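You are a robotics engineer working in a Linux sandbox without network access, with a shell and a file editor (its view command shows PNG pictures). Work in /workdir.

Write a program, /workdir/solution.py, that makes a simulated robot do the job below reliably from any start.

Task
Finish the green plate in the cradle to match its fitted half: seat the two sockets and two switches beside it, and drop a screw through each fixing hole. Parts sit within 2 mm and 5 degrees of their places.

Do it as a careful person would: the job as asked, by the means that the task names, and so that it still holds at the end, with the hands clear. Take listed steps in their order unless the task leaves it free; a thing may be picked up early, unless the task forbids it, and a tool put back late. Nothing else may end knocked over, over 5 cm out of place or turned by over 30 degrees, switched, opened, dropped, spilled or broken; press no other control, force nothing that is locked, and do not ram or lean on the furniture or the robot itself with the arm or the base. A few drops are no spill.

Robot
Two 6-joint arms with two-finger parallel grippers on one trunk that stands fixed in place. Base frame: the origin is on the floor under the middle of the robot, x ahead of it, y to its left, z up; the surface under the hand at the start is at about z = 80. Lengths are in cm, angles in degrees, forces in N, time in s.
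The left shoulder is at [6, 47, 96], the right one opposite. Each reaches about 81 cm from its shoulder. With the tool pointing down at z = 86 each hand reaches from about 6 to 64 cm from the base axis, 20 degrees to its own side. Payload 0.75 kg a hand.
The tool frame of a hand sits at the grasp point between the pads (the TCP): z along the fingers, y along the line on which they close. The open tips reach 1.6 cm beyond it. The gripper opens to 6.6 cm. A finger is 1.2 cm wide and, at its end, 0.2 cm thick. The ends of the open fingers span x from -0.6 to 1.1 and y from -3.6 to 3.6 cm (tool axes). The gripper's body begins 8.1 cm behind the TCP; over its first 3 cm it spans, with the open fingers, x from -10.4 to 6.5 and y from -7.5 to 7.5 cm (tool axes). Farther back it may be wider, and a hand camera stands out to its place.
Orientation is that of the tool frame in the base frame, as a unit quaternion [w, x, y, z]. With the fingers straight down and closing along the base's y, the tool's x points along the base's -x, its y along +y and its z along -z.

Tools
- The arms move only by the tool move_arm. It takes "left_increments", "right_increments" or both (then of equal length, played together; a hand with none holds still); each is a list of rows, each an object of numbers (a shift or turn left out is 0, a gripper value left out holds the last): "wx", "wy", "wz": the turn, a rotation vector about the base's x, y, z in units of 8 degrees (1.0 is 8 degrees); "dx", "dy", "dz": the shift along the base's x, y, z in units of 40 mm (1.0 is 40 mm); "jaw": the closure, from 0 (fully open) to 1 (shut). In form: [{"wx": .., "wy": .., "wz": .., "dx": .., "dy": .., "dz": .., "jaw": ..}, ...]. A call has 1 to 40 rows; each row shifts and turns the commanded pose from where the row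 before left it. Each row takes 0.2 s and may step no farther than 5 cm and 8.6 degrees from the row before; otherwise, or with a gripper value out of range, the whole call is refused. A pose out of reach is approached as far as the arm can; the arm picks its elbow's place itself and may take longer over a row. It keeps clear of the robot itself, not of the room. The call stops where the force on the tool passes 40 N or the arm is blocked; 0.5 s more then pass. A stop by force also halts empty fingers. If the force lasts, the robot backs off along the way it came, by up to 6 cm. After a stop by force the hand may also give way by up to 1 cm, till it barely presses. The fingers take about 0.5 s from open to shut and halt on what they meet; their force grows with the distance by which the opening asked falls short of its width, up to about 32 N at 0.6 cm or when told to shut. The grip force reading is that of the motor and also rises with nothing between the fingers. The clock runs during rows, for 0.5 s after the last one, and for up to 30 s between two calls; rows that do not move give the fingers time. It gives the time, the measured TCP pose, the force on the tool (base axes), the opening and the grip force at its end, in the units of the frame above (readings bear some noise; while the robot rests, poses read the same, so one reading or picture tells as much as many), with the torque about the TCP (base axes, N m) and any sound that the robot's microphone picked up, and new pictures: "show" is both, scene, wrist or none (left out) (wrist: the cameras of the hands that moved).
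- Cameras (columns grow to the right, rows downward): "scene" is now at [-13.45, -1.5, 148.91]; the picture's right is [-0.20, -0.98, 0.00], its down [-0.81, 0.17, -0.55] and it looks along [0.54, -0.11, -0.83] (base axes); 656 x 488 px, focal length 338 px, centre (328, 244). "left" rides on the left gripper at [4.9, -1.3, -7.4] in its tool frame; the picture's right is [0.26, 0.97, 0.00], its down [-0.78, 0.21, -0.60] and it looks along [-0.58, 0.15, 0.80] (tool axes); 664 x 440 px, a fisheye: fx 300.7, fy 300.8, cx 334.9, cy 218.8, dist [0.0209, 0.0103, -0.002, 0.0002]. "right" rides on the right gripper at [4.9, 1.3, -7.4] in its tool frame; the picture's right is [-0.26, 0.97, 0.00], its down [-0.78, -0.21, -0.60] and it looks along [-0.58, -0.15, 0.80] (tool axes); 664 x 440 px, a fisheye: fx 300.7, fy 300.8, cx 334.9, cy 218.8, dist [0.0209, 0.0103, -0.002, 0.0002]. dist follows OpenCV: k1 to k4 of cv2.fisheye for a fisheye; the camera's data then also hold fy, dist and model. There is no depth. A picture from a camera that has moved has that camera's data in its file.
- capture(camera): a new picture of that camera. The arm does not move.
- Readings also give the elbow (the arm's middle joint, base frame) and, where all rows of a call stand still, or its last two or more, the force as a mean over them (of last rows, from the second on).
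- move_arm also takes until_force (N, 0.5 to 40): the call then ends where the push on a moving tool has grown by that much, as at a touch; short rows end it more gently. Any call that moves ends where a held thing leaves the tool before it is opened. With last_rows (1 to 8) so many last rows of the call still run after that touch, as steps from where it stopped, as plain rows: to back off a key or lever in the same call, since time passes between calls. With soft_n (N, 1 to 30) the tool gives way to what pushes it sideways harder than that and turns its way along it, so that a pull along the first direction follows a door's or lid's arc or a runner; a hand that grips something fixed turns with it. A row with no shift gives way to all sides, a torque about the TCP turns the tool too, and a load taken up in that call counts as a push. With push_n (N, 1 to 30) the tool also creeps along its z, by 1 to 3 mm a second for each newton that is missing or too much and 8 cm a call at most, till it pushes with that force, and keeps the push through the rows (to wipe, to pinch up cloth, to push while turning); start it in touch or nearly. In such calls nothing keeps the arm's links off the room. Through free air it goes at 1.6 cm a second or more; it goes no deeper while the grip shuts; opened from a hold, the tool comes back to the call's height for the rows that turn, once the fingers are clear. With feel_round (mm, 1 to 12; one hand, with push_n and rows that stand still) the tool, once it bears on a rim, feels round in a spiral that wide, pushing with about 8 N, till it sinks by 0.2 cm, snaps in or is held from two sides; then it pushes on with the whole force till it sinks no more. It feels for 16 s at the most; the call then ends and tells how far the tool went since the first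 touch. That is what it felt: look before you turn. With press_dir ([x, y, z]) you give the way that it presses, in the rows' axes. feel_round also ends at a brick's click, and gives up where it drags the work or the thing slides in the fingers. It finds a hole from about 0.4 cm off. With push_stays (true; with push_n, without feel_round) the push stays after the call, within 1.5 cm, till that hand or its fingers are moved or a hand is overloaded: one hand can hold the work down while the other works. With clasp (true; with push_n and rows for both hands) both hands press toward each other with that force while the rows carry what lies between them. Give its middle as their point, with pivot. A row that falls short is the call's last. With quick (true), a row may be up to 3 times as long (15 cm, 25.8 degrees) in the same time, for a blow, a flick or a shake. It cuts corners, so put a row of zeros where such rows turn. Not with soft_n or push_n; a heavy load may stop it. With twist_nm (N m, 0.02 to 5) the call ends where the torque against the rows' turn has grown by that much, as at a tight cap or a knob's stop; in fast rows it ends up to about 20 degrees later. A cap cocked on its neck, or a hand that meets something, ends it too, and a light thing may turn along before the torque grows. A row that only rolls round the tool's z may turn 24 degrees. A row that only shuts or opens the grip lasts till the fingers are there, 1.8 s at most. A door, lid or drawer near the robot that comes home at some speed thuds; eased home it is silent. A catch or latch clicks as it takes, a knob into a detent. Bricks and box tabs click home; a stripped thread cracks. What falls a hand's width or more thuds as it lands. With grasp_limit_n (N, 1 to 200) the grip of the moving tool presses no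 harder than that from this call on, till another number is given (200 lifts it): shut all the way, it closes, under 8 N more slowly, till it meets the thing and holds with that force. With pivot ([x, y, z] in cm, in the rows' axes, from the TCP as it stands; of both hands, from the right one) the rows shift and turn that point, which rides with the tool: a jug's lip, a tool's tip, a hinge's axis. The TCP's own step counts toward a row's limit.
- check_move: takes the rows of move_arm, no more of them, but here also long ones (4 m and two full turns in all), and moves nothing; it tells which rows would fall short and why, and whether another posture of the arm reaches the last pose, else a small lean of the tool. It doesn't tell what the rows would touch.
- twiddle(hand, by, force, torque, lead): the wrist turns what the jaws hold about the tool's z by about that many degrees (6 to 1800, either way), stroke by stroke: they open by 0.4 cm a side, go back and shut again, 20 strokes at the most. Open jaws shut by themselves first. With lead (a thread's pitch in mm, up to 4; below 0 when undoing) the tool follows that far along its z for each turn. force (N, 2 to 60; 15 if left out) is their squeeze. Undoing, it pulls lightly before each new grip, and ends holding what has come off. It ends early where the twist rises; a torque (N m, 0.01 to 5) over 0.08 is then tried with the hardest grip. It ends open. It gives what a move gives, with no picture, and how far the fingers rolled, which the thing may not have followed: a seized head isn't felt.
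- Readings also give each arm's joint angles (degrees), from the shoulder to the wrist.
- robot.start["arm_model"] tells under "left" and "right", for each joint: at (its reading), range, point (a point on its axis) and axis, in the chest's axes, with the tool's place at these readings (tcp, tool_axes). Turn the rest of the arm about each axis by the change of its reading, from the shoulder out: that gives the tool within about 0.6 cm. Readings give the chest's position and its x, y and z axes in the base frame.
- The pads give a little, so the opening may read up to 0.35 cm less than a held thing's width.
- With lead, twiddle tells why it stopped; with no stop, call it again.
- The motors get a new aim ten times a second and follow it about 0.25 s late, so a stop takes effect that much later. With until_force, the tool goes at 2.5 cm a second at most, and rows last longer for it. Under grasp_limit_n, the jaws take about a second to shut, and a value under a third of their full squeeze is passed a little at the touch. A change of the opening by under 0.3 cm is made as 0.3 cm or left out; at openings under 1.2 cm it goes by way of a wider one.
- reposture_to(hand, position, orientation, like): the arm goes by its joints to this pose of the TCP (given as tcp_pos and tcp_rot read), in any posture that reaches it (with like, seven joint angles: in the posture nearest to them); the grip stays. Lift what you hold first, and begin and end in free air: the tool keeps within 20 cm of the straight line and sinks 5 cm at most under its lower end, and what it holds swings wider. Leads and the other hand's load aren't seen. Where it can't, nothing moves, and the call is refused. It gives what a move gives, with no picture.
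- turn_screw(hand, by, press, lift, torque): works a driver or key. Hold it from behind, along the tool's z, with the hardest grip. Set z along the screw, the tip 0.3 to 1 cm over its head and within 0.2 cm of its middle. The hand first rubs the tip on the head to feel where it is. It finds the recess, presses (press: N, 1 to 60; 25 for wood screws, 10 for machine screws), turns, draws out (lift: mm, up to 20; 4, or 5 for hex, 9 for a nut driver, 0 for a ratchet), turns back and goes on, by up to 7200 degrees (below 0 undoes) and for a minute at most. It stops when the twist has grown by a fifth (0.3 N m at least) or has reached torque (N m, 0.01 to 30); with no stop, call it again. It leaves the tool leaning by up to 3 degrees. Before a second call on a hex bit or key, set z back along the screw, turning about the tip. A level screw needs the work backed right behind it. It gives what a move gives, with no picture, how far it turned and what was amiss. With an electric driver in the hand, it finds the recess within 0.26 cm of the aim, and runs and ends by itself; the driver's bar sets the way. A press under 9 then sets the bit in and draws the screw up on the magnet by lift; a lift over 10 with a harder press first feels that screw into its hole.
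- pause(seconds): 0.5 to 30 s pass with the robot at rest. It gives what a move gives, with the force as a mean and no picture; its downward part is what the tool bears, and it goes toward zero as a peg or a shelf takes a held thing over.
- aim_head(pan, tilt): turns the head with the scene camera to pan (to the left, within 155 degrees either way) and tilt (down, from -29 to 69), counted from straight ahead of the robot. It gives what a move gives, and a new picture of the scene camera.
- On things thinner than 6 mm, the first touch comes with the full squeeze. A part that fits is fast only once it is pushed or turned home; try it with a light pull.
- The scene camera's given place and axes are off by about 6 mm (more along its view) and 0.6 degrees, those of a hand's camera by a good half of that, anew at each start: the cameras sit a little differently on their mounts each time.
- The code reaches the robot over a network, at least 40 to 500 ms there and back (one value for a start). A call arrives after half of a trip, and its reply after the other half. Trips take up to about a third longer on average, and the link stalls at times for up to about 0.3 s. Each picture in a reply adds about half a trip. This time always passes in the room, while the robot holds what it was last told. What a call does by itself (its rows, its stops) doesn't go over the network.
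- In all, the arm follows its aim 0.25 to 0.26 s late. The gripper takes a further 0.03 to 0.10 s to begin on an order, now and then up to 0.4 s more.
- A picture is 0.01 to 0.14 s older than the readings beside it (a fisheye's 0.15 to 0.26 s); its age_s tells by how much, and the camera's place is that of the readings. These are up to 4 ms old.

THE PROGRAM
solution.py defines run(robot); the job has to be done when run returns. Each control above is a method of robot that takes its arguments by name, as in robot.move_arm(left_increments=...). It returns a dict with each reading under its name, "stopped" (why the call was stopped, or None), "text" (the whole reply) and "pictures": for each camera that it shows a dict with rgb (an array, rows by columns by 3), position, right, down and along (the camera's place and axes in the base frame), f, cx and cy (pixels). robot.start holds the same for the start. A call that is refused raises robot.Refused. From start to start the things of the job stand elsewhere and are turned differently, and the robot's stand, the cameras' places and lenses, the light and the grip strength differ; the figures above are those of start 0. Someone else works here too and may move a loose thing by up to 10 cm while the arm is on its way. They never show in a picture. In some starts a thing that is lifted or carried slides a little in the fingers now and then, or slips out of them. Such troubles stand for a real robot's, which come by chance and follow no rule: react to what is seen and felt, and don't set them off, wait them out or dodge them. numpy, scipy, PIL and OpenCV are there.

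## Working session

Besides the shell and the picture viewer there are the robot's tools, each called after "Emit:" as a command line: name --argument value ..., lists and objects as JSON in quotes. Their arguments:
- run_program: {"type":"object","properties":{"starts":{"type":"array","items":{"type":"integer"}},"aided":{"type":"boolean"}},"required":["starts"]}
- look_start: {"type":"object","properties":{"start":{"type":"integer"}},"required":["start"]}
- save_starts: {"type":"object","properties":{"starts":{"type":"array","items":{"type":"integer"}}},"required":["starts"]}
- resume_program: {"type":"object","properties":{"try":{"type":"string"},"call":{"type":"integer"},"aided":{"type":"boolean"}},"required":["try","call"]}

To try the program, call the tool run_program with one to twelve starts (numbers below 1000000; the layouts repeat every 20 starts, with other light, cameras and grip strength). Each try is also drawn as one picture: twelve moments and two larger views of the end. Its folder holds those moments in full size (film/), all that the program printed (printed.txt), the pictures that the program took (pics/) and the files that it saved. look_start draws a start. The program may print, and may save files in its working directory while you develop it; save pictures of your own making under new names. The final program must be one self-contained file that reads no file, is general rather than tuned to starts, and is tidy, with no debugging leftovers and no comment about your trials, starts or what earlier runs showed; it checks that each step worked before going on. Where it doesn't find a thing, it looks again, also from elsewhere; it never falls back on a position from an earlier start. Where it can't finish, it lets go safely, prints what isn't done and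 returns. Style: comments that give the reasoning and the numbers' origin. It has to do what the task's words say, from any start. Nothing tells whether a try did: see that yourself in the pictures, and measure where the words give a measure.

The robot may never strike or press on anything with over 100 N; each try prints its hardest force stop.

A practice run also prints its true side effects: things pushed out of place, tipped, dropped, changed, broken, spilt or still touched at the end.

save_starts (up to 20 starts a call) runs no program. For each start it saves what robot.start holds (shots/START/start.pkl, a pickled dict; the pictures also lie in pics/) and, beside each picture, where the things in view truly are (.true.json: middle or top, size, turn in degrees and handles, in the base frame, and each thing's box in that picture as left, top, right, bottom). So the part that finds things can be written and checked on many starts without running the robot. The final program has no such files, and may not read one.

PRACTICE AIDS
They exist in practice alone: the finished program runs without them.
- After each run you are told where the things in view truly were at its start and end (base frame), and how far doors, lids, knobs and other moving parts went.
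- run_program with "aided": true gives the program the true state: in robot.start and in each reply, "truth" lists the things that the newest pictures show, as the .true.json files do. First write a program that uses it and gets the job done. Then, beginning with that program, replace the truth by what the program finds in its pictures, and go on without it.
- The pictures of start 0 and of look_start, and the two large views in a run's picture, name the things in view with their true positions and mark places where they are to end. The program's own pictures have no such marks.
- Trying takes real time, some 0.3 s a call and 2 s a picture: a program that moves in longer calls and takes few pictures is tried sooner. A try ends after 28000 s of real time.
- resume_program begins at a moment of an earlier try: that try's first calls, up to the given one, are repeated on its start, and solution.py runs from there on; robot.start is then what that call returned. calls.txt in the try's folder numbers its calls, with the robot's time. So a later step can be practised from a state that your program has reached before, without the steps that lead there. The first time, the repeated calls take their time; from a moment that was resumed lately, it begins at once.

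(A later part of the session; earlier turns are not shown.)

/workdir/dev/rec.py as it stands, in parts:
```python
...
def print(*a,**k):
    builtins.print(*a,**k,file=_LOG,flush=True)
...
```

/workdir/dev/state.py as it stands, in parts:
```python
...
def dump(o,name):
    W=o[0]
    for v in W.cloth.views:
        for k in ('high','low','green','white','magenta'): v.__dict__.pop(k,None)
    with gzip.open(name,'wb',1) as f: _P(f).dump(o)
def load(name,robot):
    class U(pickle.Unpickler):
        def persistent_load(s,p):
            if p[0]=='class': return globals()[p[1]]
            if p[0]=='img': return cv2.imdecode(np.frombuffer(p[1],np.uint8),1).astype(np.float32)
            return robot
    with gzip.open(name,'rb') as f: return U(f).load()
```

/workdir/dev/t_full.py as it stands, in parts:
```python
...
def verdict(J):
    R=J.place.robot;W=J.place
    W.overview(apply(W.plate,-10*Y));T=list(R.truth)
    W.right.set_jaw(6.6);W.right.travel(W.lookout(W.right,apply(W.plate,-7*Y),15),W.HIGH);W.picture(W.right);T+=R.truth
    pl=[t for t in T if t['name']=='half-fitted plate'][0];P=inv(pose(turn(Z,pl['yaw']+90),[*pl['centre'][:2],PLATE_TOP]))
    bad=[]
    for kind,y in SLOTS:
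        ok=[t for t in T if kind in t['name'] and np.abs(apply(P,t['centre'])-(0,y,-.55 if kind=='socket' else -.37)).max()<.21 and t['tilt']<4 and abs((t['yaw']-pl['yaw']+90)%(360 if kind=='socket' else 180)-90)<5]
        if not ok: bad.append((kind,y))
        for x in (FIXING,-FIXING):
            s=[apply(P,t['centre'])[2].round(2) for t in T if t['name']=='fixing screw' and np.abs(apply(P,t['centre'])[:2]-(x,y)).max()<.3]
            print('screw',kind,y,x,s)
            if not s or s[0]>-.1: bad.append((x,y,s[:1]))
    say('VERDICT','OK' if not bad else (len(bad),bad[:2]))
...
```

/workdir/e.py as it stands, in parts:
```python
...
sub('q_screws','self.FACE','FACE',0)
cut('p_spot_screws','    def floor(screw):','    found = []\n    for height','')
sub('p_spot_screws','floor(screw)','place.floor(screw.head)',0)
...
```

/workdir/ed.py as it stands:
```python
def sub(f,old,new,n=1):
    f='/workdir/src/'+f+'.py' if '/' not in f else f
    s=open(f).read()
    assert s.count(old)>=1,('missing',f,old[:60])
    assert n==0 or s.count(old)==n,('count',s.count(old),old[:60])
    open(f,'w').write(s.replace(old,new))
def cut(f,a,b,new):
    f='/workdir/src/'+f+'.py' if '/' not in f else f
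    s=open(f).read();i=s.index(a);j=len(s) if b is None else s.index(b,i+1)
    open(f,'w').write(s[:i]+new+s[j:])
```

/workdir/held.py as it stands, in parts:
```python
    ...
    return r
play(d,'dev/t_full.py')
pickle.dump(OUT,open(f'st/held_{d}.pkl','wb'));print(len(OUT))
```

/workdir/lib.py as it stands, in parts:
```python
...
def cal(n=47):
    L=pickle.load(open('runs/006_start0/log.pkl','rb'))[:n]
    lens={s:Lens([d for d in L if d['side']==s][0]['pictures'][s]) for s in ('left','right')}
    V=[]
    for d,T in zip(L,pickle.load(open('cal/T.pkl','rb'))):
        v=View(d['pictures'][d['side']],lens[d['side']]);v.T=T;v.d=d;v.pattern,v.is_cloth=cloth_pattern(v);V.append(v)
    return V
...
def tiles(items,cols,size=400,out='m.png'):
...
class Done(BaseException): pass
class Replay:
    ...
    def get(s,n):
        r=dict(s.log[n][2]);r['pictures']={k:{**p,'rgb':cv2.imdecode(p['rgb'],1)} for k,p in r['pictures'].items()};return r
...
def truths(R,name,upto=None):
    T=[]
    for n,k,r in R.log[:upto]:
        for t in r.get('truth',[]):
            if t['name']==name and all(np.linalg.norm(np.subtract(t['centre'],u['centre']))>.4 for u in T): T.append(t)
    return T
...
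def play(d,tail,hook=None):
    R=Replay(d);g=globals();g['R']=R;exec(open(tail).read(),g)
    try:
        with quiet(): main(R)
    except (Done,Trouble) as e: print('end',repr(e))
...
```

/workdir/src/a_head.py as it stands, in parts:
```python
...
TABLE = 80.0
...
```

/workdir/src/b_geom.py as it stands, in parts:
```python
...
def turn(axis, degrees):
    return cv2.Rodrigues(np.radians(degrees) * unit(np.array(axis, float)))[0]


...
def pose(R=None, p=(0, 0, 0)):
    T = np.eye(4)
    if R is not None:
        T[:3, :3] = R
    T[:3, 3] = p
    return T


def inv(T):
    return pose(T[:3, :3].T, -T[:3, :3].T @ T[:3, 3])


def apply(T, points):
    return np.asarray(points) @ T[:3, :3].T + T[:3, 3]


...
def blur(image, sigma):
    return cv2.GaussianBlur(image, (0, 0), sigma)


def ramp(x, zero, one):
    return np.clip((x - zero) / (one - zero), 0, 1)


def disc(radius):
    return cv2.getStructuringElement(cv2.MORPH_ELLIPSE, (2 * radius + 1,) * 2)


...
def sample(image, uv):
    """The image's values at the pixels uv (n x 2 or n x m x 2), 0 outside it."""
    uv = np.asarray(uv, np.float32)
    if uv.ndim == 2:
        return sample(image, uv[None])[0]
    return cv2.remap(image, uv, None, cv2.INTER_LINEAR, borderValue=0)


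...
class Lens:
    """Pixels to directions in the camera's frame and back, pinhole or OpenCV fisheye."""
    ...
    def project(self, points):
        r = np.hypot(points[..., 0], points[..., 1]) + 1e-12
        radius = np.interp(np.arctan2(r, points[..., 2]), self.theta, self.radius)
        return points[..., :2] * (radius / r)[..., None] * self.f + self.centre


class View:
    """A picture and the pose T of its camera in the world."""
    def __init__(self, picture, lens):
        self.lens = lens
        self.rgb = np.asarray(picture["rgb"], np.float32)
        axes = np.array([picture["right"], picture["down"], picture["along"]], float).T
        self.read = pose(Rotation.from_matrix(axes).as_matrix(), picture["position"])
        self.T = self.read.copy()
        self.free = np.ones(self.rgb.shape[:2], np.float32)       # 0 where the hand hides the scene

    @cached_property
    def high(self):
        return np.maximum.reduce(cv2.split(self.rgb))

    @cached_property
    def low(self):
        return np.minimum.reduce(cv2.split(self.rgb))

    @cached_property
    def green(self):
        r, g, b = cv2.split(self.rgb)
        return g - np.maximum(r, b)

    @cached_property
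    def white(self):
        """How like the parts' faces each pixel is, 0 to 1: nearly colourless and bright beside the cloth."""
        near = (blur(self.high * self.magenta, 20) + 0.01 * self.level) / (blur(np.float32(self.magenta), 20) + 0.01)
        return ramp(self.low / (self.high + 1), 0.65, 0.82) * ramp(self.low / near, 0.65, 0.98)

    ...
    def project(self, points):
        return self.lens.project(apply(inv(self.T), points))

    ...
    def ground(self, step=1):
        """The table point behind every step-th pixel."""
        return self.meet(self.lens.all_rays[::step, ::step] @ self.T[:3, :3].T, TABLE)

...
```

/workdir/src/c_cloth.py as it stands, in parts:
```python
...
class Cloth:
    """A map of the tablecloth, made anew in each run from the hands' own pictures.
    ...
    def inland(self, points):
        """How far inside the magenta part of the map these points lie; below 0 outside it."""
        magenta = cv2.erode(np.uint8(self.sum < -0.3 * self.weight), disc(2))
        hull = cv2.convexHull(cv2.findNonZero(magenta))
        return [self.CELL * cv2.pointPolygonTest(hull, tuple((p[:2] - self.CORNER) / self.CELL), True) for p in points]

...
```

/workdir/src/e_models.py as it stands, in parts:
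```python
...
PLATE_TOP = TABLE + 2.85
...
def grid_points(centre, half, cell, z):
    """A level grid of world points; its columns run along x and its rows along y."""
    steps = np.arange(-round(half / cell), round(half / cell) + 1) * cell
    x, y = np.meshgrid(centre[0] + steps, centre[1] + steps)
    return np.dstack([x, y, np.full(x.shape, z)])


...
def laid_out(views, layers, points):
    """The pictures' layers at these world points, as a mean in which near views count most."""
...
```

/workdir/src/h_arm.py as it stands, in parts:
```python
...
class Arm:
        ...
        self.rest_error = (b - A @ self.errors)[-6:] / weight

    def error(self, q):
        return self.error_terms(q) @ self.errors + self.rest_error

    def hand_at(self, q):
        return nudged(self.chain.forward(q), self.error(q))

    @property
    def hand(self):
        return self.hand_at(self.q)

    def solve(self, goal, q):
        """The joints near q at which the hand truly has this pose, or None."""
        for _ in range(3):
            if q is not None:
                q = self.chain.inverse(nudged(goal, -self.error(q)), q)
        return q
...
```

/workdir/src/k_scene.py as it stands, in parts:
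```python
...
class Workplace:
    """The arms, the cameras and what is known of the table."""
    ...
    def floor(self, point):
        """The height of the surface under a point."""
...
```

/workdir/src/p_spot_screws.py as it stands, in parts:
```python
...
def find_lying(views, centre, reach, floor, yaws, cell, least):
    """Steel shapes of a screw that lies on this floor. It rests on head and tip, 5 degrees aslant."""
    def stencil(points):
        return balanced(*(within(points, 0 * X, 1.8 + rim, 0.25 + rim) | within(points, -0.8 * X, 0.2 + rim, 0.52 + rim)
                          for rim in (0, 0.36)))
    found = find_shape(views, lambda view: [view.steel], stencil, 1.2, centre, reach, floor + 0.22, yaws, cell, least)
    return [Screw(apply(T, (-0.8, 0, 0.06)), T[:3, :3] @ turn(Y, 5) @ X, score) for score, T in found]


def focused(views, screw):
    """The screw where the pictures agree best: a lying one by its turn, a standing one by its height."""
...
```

```bash
cd /workdir && cat > sv.py <<'E'
# saves every set of views given to spot_screws, with true screws
exec(open('lib.py').read())
d=sys.argv[1]
_f=spot_screws;OUT=[]
def spot_screws(views,place,*a,**k):
    pt=truths(R,'half-fitted plate',40)[0];P=place.plate@inv(pose(turn(Z,pt['yaw']+90),[*pt['centre'][:2],PLATE_TOP]))
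    T=[]
    for n,_,r in R.log[max(R.n-2*len(views),0):R.n+1]:
        for t in r.get('truth',[]):
            if t['name']=='fixing screw' and all(np.linalg.norm(np.subtract(t['centre'],u['centre']))>.4 for u in T): T.append(t)
    OUT.append(dict(d=d,n=R.n,rgb=[cv2.imencode('.png',np.uint8(v.rgb))[1] for v in views],T=[v.T for v in views],free=[cv2.imencode('.png',np.uint8(v.free))[1] for v in views],plate=place.plate,block=place.block,
      truth=[{**t,'at':apply(P,t['centre'])} for t in T],pic={k:v for k,v in R.start['pictures']['right'].items() if k!='rgb'},cloth=(np.float16(place.cloth.sum/(place.cloth.weight+1e-9)),np.float16(np.minimum(place.cloth.weight,100)))))
    if len(OUT)>=int(sys.argv[2]): raise Done()
    return _f(views,place,*a,**k)
play(d,'dev/t_full.py')
import gzip
for o in OUT: pickle.dump(o,gzip.open(f"st/sv_{d[:3]}_{d.split('start')[1]}_{o['n']}.pkl",'wb',1))
E
cat > svl.py <<'E'
exec(open('lib.py').read())
import gzip
def load_sv(f):
    o=pickle.load(gzip.open(f));ims=[cv2.imdecode(b,1) for b in o['rgb']];lens=Lens({**o['pic'],'rgb':ims[0]});V=[]
    for im,T,fr in zip(ims,o['T'],o['free']):
        v=View({**o['pic'],'rgb':im},lens);v.T=T;v.free=np.float32(cv2.imdecode(fr,0));V.append(v)
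    W=Workplace.__new__(Workplace);W.plate,W.block=o['plate'],o['block'];W.cloth=Cloth();W.cloth.weight=np.float32(o['cloth'][1]);W.cloth.sum=np.float32(o['cloth'][0])*W.cloth.weight;W.parts=[];W.screws=[];W.empty=[]
    return V,W,o['truth']
E
printf "019_start51 3\n019_start52 2\n019_start47x 0\n019_start41 1\n019_start45 1\n019_start49 1\n019_start40 1\n018_start21 1\n018_start22 1\n018_start23 1\n018_start20 1\n" | grep -v x | xargs -P2 -L1 python3 sv.py; ls st/sv*
cat > t.py <<'E'
exec(open('svl.py').read())
it=[]
for f in sorted(glob.glob('st/sv_*')):
    V,W,T=load_sv(f)
    for t in T:
        if t['tilt']>60:
            vs=[v for v in V if sample(v.free,v.project(t['at'][None]))[0]>.9]
            vs.sort(key=lambda v:np.linalg.norm(v.eye-t['at']))
            for v in vs[:3]: it.append((v.rgb,v.project(t['at']),26,f[10:-4]+' %d'%np.linalg.norm(v.eye-t['at'])))
            g=grid_points(t['at'],1.5,.03,80.22)
            it.append((laid_out(V,lambda v:[v.steel],g)[...,0]*255,(50,50),50,t['centre']))
tiles(it,8,220)
E
python3 t.py
```

```text
end Done()
end Done()
end Done()
end Done()
end Done()
end Done()
end Done()
end Done()
end Done()
end Done()
st/sv_018_20_31.pkl
st/sv_018_21_31.pkl
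st/sv_018_22_31.pkl
st/sv_018_23_31.pkl
st/sv_019_40_31.pkl
st/sv_019_41_31.pkl
st/sv_019_45_31.pkl
st/sv_019_49_31.pkl
st/sv_019_51_31.pkl
st/sv_019_51_363.pkl
st/sv_019_51_408.pkl
st/sv_019_52_31.pkl
st/sv_019_52_395.pkl333 a screw is not where it was seen
374 the fingers do not hold a screw's head
```

View /workdir/m.png

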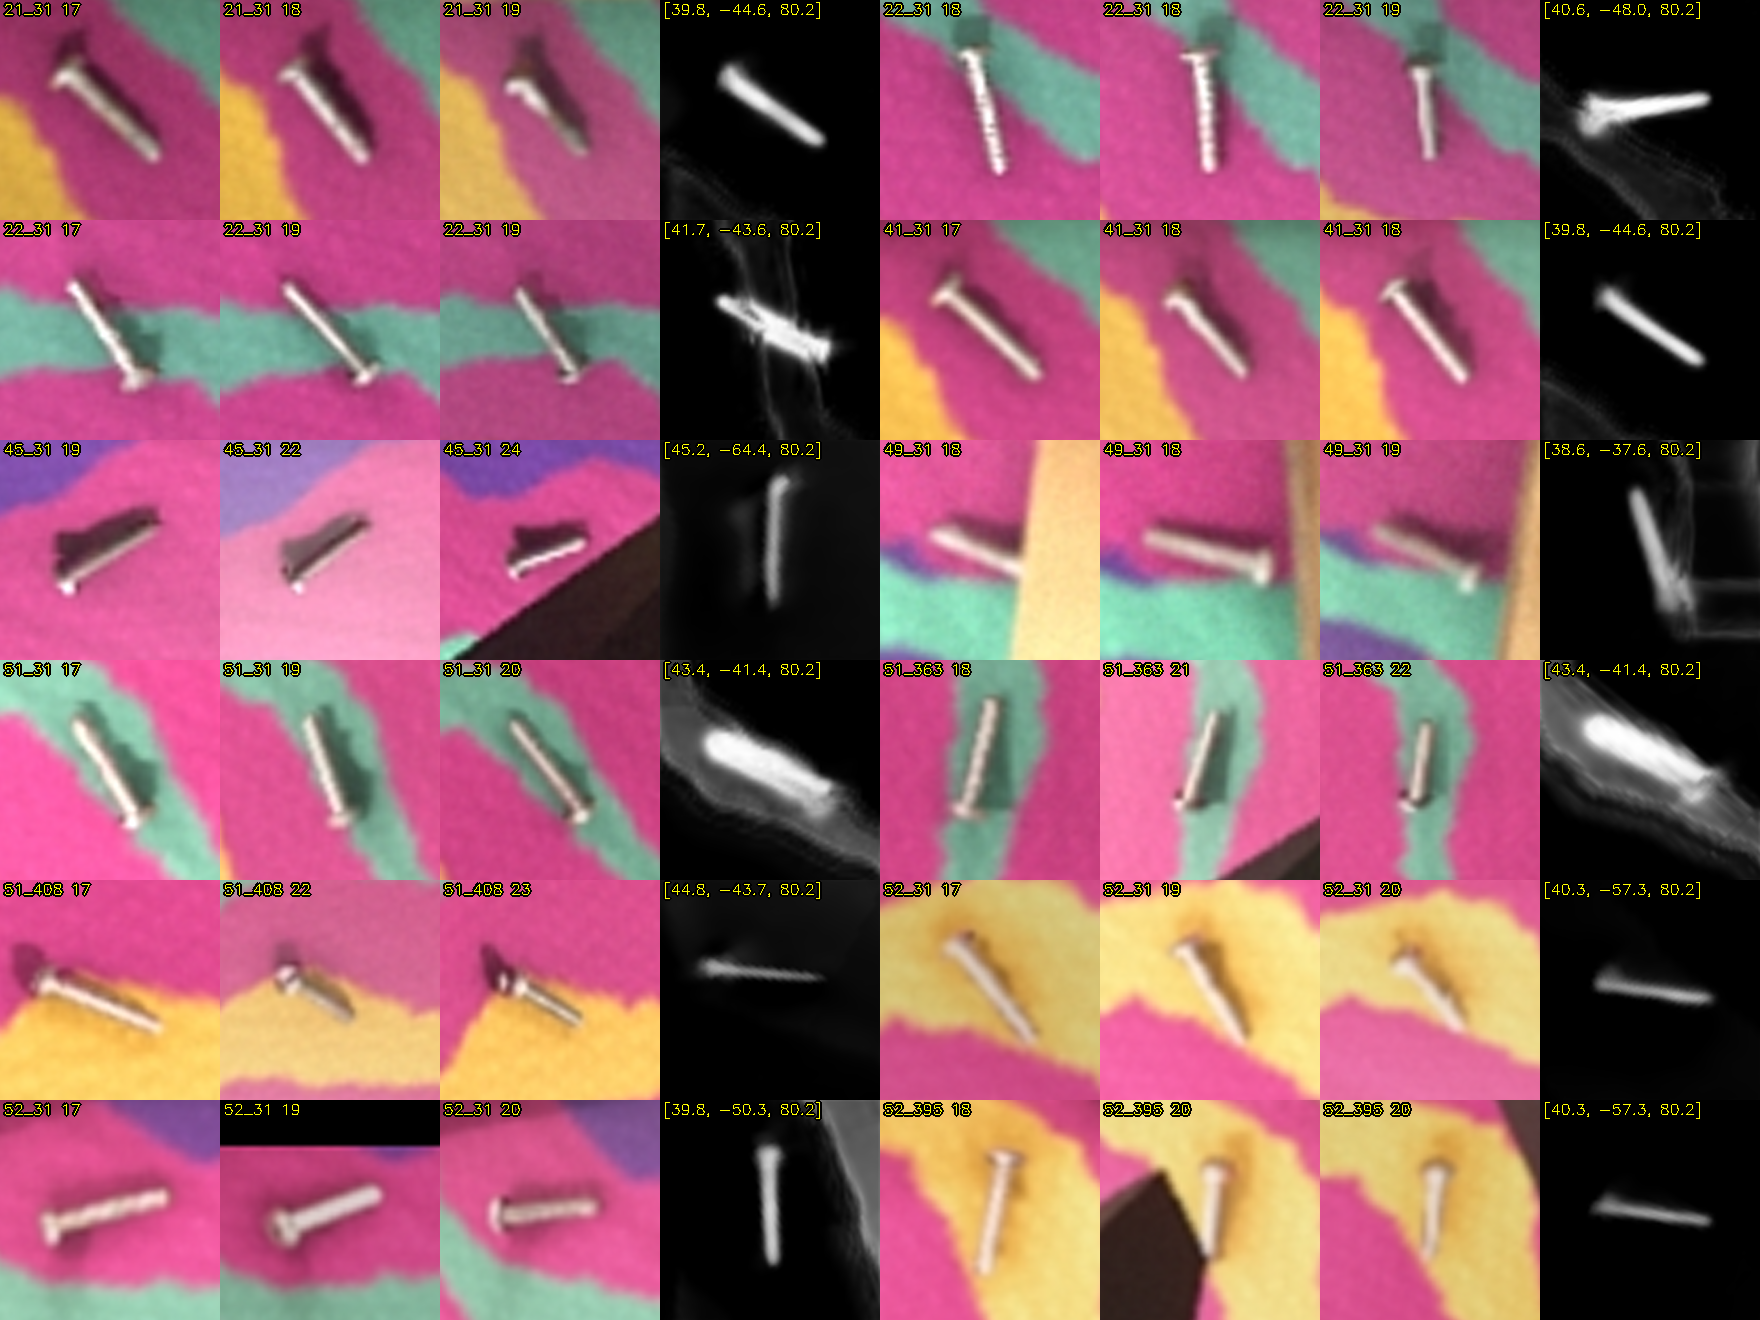

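```bash
cd /workdir && python3 - <<'E'
from ed import *
sub('b_geom','''    @cached_property
    def magenta(self):''','''    @cached_property
    def gleam(self):
        """How like a lying screw's lit back each pixel is, 0 to 1: a pale line up to 10 pixels wide
        whose weakest colour outshines that of its ground. A thin teal stripe is greener."""
        r, g, b = cv2.split(blur(self.rgb, 0.6))
        high, low = np.maximum.reduce([r, g, b]) + 3, np.minimum.reduce([r, g, b])
        ridge = cv2.morphologyEx(low, cv2.MORPH_TOPHAT, disc(5)) / (low + 20)
        return ramp(ridge, 0.05, 0.22) * ramp(low / high, 0.52, 0.7) * ramp((g - r) / high, 0.15, 0.05)

    @cached_property
    def magenta(self):''')
sub('p_spot_screws','lambda view: [view.steel], stencil, 1.2','lambda view: [view.gleam], stencil, 1.2')
for n in ('high','low','green'): sub('b_geom',f'@cached_property\n    def {n}(',f'@property\n    def {n}(')
E
cat > t.py <<'E'
exec(open('svl.py').read())
it=[]
for f in sorted(glob.glob('st/sv_*')):
    V,W,T=load_sv(f)
    F=[s for s in find_lying(V,apply(W.plate,(-1,-21,0)),28,TABLE,range(0,360,10),.08,.2) if W.floor(s.head)==TABLE]
    F=[focused(V,s) for s,i in zip(F,W.cloth.inland([s.middle for s in F])) if i>-2.2]
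    good=[(round(float(s.score),2),round(float(np.linalg.norm((s.middle-t['at'])[:2])),2)) for s in F for t in T if t['tilt']>60 and np.linalg.norm(s.middle-t['at'])<.6]
    bad=[(round(float(s.score),2),apply(inv(W.plate),s.middle)[:2].round().tolist()) for s in F if all(np.linalg.norm(s.middle-t['at'])>.6 for t in T if t['tilt']>60)]
    print(f[10:-4],sum(t['tilt']>60 for t in T),good,'bad',sorted(bad)[::-1][:5])
    for t in T:
        if t['tilt']>60:
            g=grid_points(t['at'],1.5,.03,80.22)
            near=[s for s in F if np.linalg.norm(s.middle-t['at'])<.6]
            it.append((laid_out(V,lambda v:cv2.split(v.rgb),g),(50,50),50,f[10:-4],[(s.head-t['at'])[:2]/.03+50 for s in near]))
            it.append((laid_out(V,lambda v:[v.gleam],g)[...,0]*255,(50,50),50,t['centre']))
tiles(it,8,220)
E
python3 t.py
```

```text
20_31 0 [] bad [(0.43, [22.0, -25.0]), (0.43, [-16.0, -45.0]), (0.42, [22.0, 2.0]), (0.42, [22.0, -25.0]), (0.42, [21.0, -25.0])]
21_31 1 [(0.64, 0.06), (0.52, 0.34), (0.54, 0.16)] bad [(0.43, [-15.0, -44.0]), (0.41, [26.0, 7.0]), (0.41, [22.0, 2.0]), (0.4, [24.0, 4.0]), (0.4, [22.0, 2.0])]
22_31 2 [(0.68, 0.07), (0.66, 0.08), (0.52, 0.29), (0.51, 0.39), (0.47, 0.34), (0.48, 0.39)] bad [(0.44, [22.0, -25.0]), (0.44, [22.0, -25.0]), (0.44, [22.0, -25.0]), (0.42, [24.0, 6.0]), (0.42, [23.0, 1.0])]
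23_31 0 [] bad [(0.45, [24.0, 4.0]), (0.45, [23.0, 2.0]), (0.44, [27.0, -16.0]), (0.44, [23.0, 1.0]), (0.44, [22.0, 2.0])]
40_31 0 [] bad [(0.44, [-16.0, -46.0]), (0.43, [22.0, -25.0]), (0.42, [22.0, -25.0]), (0.42, [22.0, -25.0]), (0.41, [24.0, -20.0])]
41_31 1 [(0.71, 0.06), (0.55, 0.35), (0.56, 0.25)] bad [(0.45, [23.0, -24.0]), (0.45, [22.0, -24.0]), (0.45, [-16.0, -45.0]), (0.43, [22.0, 1.0]), (0.42, [24.0, 6.0])]
45_31 1 [(0.39, 0.15), (0.33, 0.46)] bad [(0.45, [25.0, 7.0]), (0.45, [24.0, 4.0]), (0.45, [22.0, 1.0]), (0.45, [22.0, 1.0]), (0.44, [24.0, 4.0])]
49_31 1 [(0.5, 0.08), (0.39, 0.44), (0.39, 0.26)] bad [(0.49, [22.0, -25.0]), (0.49, [22.0, -25.0]), (0.48, [22.0, -25.0]), (0.45, [23.0, -24.0]), (0.43, [22.0, 2.0])]
51_31 1 [(0.56, 0.08), (0.48, 0.38), (0.46, 0.34)] bad [(0.48, [22.0, -25.0]), (0.48, [22.0, -25.0]), (0.46, [23.0, 1.0]), (0.46, [22.0, 2.0]), (0.46, [22.0, -25.0])]
51_363 1 [(0.54, 0.24), (0.42, 0.46), (0.45, 0.47)] bad [(0.39, [-16.0, -46.0]), (0.38, [-7.0, -1.0]), (0.37, [27.0, -16.0]), (0.37, [24.0, 6.0]), (0.37, [-7.0, -0.0])]
51_408 1 [(0.48, 0.26), (0.41, 0.44), (0.33, 0.35)] bad [(0.42, [24.0, 8.0]), (0.42, [22.0, -25.0]), (0.41, [25.0, 7.0]), (0.41, [22.0, -25.0]), (0.4, [27.0, -16.0])]
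52_31 2 [(0.71, 0.03), (0.57, 0.11), (0.55, 0.35), (0.53, 0.3), (0.45, 0.42), (0.45, 0.24)] bad [(0.47, [19.0, -1.0]), (0.46, [23.0, 2.0]), (0.46, [19.0, -0.0]), (0.46, [18.0, -4.0]), (0.45, [23.0, 1.0])]
52_395 1 [(0.61, 0.1), (0.49, 0.23), (0.48, 0.43)] bad [(0.38, [18.0, -4.0]), (0.37, [17.0, -4.0]), (0.36, [27.0, -16.0]), (0.36, [22.0, -24.0]), (0.36, [22.0, -25.0])]
```

View /workdir/m.png

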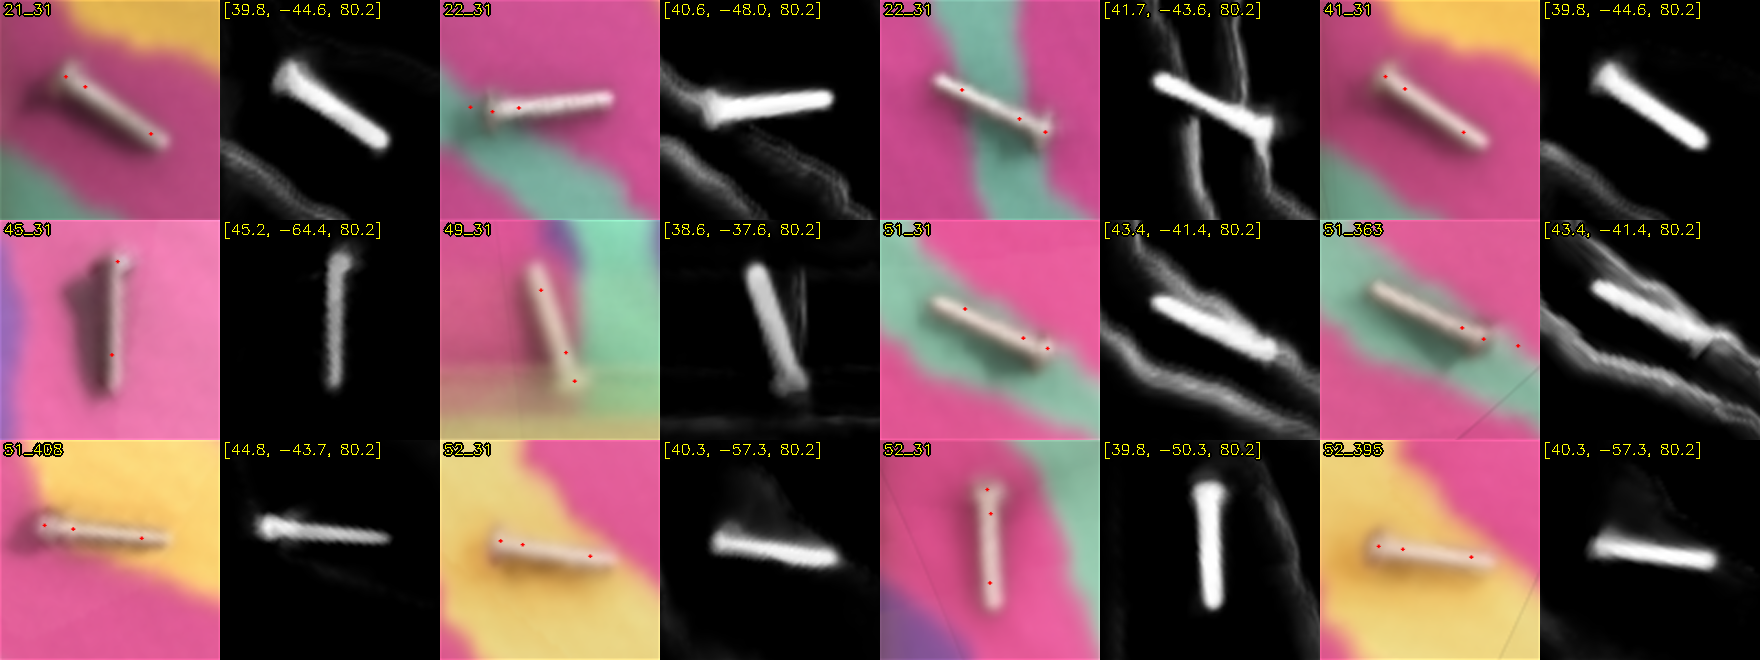

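```bash
cd /workdir && ls && wc -l src/*.py && cat src/a_head.py src/b_geom.py
```

```text
cal
dev
e.py
ed.py
held.py
hv.py
lib.py
m.png
mk.py
mont.py
pics
runs
shots
solution.py
src
st
start0
sv.py
svl.py
t.py
t2.py
tab.py
   12 src/a_head.py
  220 src/b_geom.py
  223 src/c_cloth.py
   88 src/d_edges.py
  209 src/e_models.py
   76 src/g_chain.py
  247 src/h_arm.py
  218 src/k_scene.py
  262 src/m_parts.py
  132 src/p_spot_screws.py
  252 src/q_screws.py
   55 src/z_job.py
 1994 total
import copy
import itertools
from functools import cached_property

import cv2
import numpy as np
from scipy.spatial.transform import Rotation

# Lengths are in cm. A pose is a 4 x 4 matrix. "World" is the base frame as the
# cameras see it; the arms' readings lie up to 1 cm and 6 degrees off it.
TABLE = 80.0
X, Y, Z = np.eye(3)


# ---------------------------------------------------------------- geometry

def unit(v):
    return v / np.linalg.norm(v, axis=-1, keepdims=True)


def turn(axis, degrees):
    return cv2.Rodrigues(np.radians(degrees) * unit(np.array(axis, float)))[0]


def rotvec(R):
    return Rotation.from_matrix(R).as_rotvec()


def angle(a, b):
    """Degrees between two directions."""
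    return np.degrees(np.arccos(np.clip(unit(a) @ unit(b), -1, 1)))


def pose(R=None, p=(0, 0, 0)):
    T = np.eye(4)
    if R is not None:
        T[:3, :3] = R
    T[:3, 3] = p
    return T


def inv(T):
    return pose(T[:3, :3].T, -T[:3, :3].T @ T[:3, 3])


def apply(T, points):
    return np.asarray(points) @ T[:3, :3].T + T[:3, 3]


def shifted(T, by):
    return pose(T[:3, :3], T[:3, 3] + by)


def nudged(T, d):
    """T shifted by d[:3] and turned about its own origin by the rotation vector d[3:]."""
    return pose(cv2.Rodrigues(np.array(d[3:6], float))[0] @ T[:3, :3], T[:3, 3] + d[:3])


def between(A, B):
    """The six numbers d with nudged(A, d) = B."""
    return np.r_[B[:3, 3] - A[:3, 3], rotvec(B[:3, :3] @ A[:3, :3].T)]


def yaw_of(T):
    return np.degrees(np.arctan2(T[1, 0], T[0, 0]))


def motion_matrix(arms):
    """How points at these arms from a pose's origin move with nudged(): n x 3 x 6."""
    J = np.zeros((len(arms), 3, 6))
    J[:, :, :3] = np.eye(3)
    for k, axis in enumerate(np.eye(3)):
        J[:, :, 3 + k] = np.cross(axis, arms)
    return J


# ---------------------------------------------------------------- pictures

def blur(image, sigma):
    return cv2.GaussianBlur(image, (0, 0), sigma)


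def ramp(x, zero, one):
    return np.clip((x - zero) / (one - zero), 0, 1)


def disc(radius):
    return cv2.getStructuringElement(cv2.MORPH_ELLIPSE, (2 * radius + 1,) * 2)


def grown(mask, radius):
    return cv2.dilate(mask.astype(np.uint8), disc(radius)) > 0


def sample(image, uv):
    """The image's values at the pixels uv (n x 2 or n x m x 2), 0 outside it."""
    uv = np.asarray(uv, np.float32)
    if uv.ndim == 2:
        return sample(image, uv[None])[0]
    return cv2.remap(image, uv, None, cv2.INTER_LINEAR, borderValue=0)


def peaks(scores, least, apart):
    """Row and column of the highest places of a map, best first, at least so far apart."""
    scores, found = np.array(scores, np.float32), []
    while scores.max() > least:
        v, u = np.unravel_index(np.argmax(scores), scores.shape)
        found.append((v, u))
        cv2.circle(scores, (int(u), int(v)), apart, float(least) - 1, -1)
    return found


class Lens:
    """Pixels to directions in the camera's frame and back, pinhole or OpenCV fisheye."""

    def __init__(self, picture):
        self.f = np.array([picture["f"], picture.get("fy", picture["f"])])
        self.centre = np.array([picture["cx"], picture["cy"]])
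        self.theta = np.linspace(0, 1.5, 3000)
        if picture.get("model") == "fisheye":
            self.radius = self.theta * np.polyval([*picture["dist"][::-1], 1], self.theta ** 2)
        else:
            self.radius = np.tan(self.theta)
        rows, columns = picture["rgb"].shape[:2]
        self.pixels = np.dstack(np.meshgrid(np.arange(columns), np.arange(rows))).astype(float)
        self.all_rays = self.rays(self.pixels)

    def rays(self, uv):
        xy = (np.asarray(uv, float) - self.centre) / self.f
        r = np.hypot(xy[..., 0], xy[..., 1]) + 1e-12
        theta = np.interp(r, self.radius, self.theta)
        return np.concatenate([xy * (np.sin(theta) / r)[..., None], np.cos(theta)[..., None]], -1)

    def project(self, points):
        r = np.hypot(points[..., 0], points[..., 1]) + 1e-12
        radius = np.interp(np.arctan2(r, points[..., 2]), self.theta, self.radius)
        return points[..., :2] * (radius / r)[..., None] * self.f + self.centre


class View:
    """A picture and the pose T of its camera in the world."""

    def __init__(self, picture, lens):
        self.lens = lens
        self.rgb = np.asarray(picture["rgb"], np.float32)
        axes = np.array([picture["right"], picture["down"], picture["along"]], float).T
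        self.read = pose(Rotation.from_matrix(axes).as_matrix(), picture["position"])
        self.T = self.read.copy()
        self.free = np.ones(self.rgb.shape[:2], np.float32)       # 0 where the hand hides the scene

    @property
    def high(self):
        return np.maximum.reduce(cv2.split(self.rgb))

    @property
    def low(self):
        return np.minimum.reduce(cv2.split(self.rgb))

    @property
    def green(self):
        r, g, b = cv2.split(self.rgb)
        return g - np.maximum(r, b)

    @cached_property
    def white(self):
        """How like the parts' faces each pixel is, 0 to 1: nearly colourless and bright beside the cloth."""
        near = (blur(self.high * self.magenta, 20) + 0.01 * self.level) / (blur(np.float32(self.magenta), 20) + 0.01)
        return ramp(self.low / (self.high + 1), 0.65, 0.82) * ramp(self.low / near, 0.65, 0.98)

    @cached_property
    def pits(self):
        """Dark spots up to 25 pixels across: the share of the light that they lack."""
        low = blur(self.low, 1.0)
        around = cv2.morphologyEx(low, cv2.MORPH_CLOSE, disc(12))
        return (around - low) / (around + 20)

    @cached_property
    def steel(self):
        """How like a screw each pixel is, 0 to 1. Steel's weakest colour is over 0.85 of its
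        strongest, the cloth's under 0.7, but for the grey seam where teal meets magenta."""
        r, g, b = cv2.split(blur(self.rgb, 0.6))
        high, low = np.maximum.reduce([r, g, b]) + 3, np.minimum.reduce([r, g, b])
        redder = (r - g) / high
        seam = np.minimum(-cv2.erode(redder, disc(2)), cv2.dilate(redder, disc(2)))
        return ramp(low / high, 0.66, 0.84) * ramp(seam, 0.2, 0.08)

    @cached_property
    def gleam(self):
        """How like a lying screw's lit back each pixel is, 0 to 1: a pale line up to 10 pixels wide
        whose weakest colour outshines that of its ground. A thin teal stripe is greener."""
        r, g, b = cv2.split(blur(self.rgb, 0.6))
        high, low = np.maximum.reduce([r, g, b]) + 3, np.minimum.reduce([r, g, b])
        ridge = cv2.morphologyEx(low, cv2.MORPH_TOPHAT, disc(5)) / (low + 20)
        return ramp(ridge, 0.05, 0.22) * ramp(low / high, 0.52, 0.7) * ramp((g - r) / high, 0.15, 0.05)

    @cached_property
    def magenta(self):
        """The pixels with the cloth's ground colour."""
        r, g, b = cv2.split(blur(self.rgb, 0.7))
        total = r + g + b + 20
        return (r - g > 0.1 * total) & (b - g > 0.03 * total) & (r > 40)

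    @cached_property
    def level(self):
        """The cloth's brightness, as the measure of the exposure."""
        return np.median(self.high[self.magenta]) if self.magenta.any() else 200.0

    @property
    def eye(self):
        return self.T[:3, 3]

    def project(self, points):
        return self.lens.project(apply(inv(self.T), points))

    def rays(self, uv):
        return self.lens.rays(uv) @ self.T[:3, :3].T

    def meet(self, rays, z):
        """Where world rays from the camera meet the level z; far off if they miss it."""
        return self.eye + rays * ((z - self.eye[2]) / np.minimum(rays[..., 2:], -1e-3))

    def on_level(self, uv, z):
        return self.meet(self.rays(uv), z)

    def ground(self, step=1):
        """The table point behind every step-th pixel."""
        return self.meet(self.lens.all_rays[::step, ::step] @ self.T[:3, :3].T, TABLE)

    def gain(self, points):
        """Pixels moved per cm that each point moves in the world: n x 2 x 3."""
        uv = self.project(points)
        return np.stack([(self.project(points + 0.01 * a) - uv) / 0.01 for a in np.eye(3)], -1)
```

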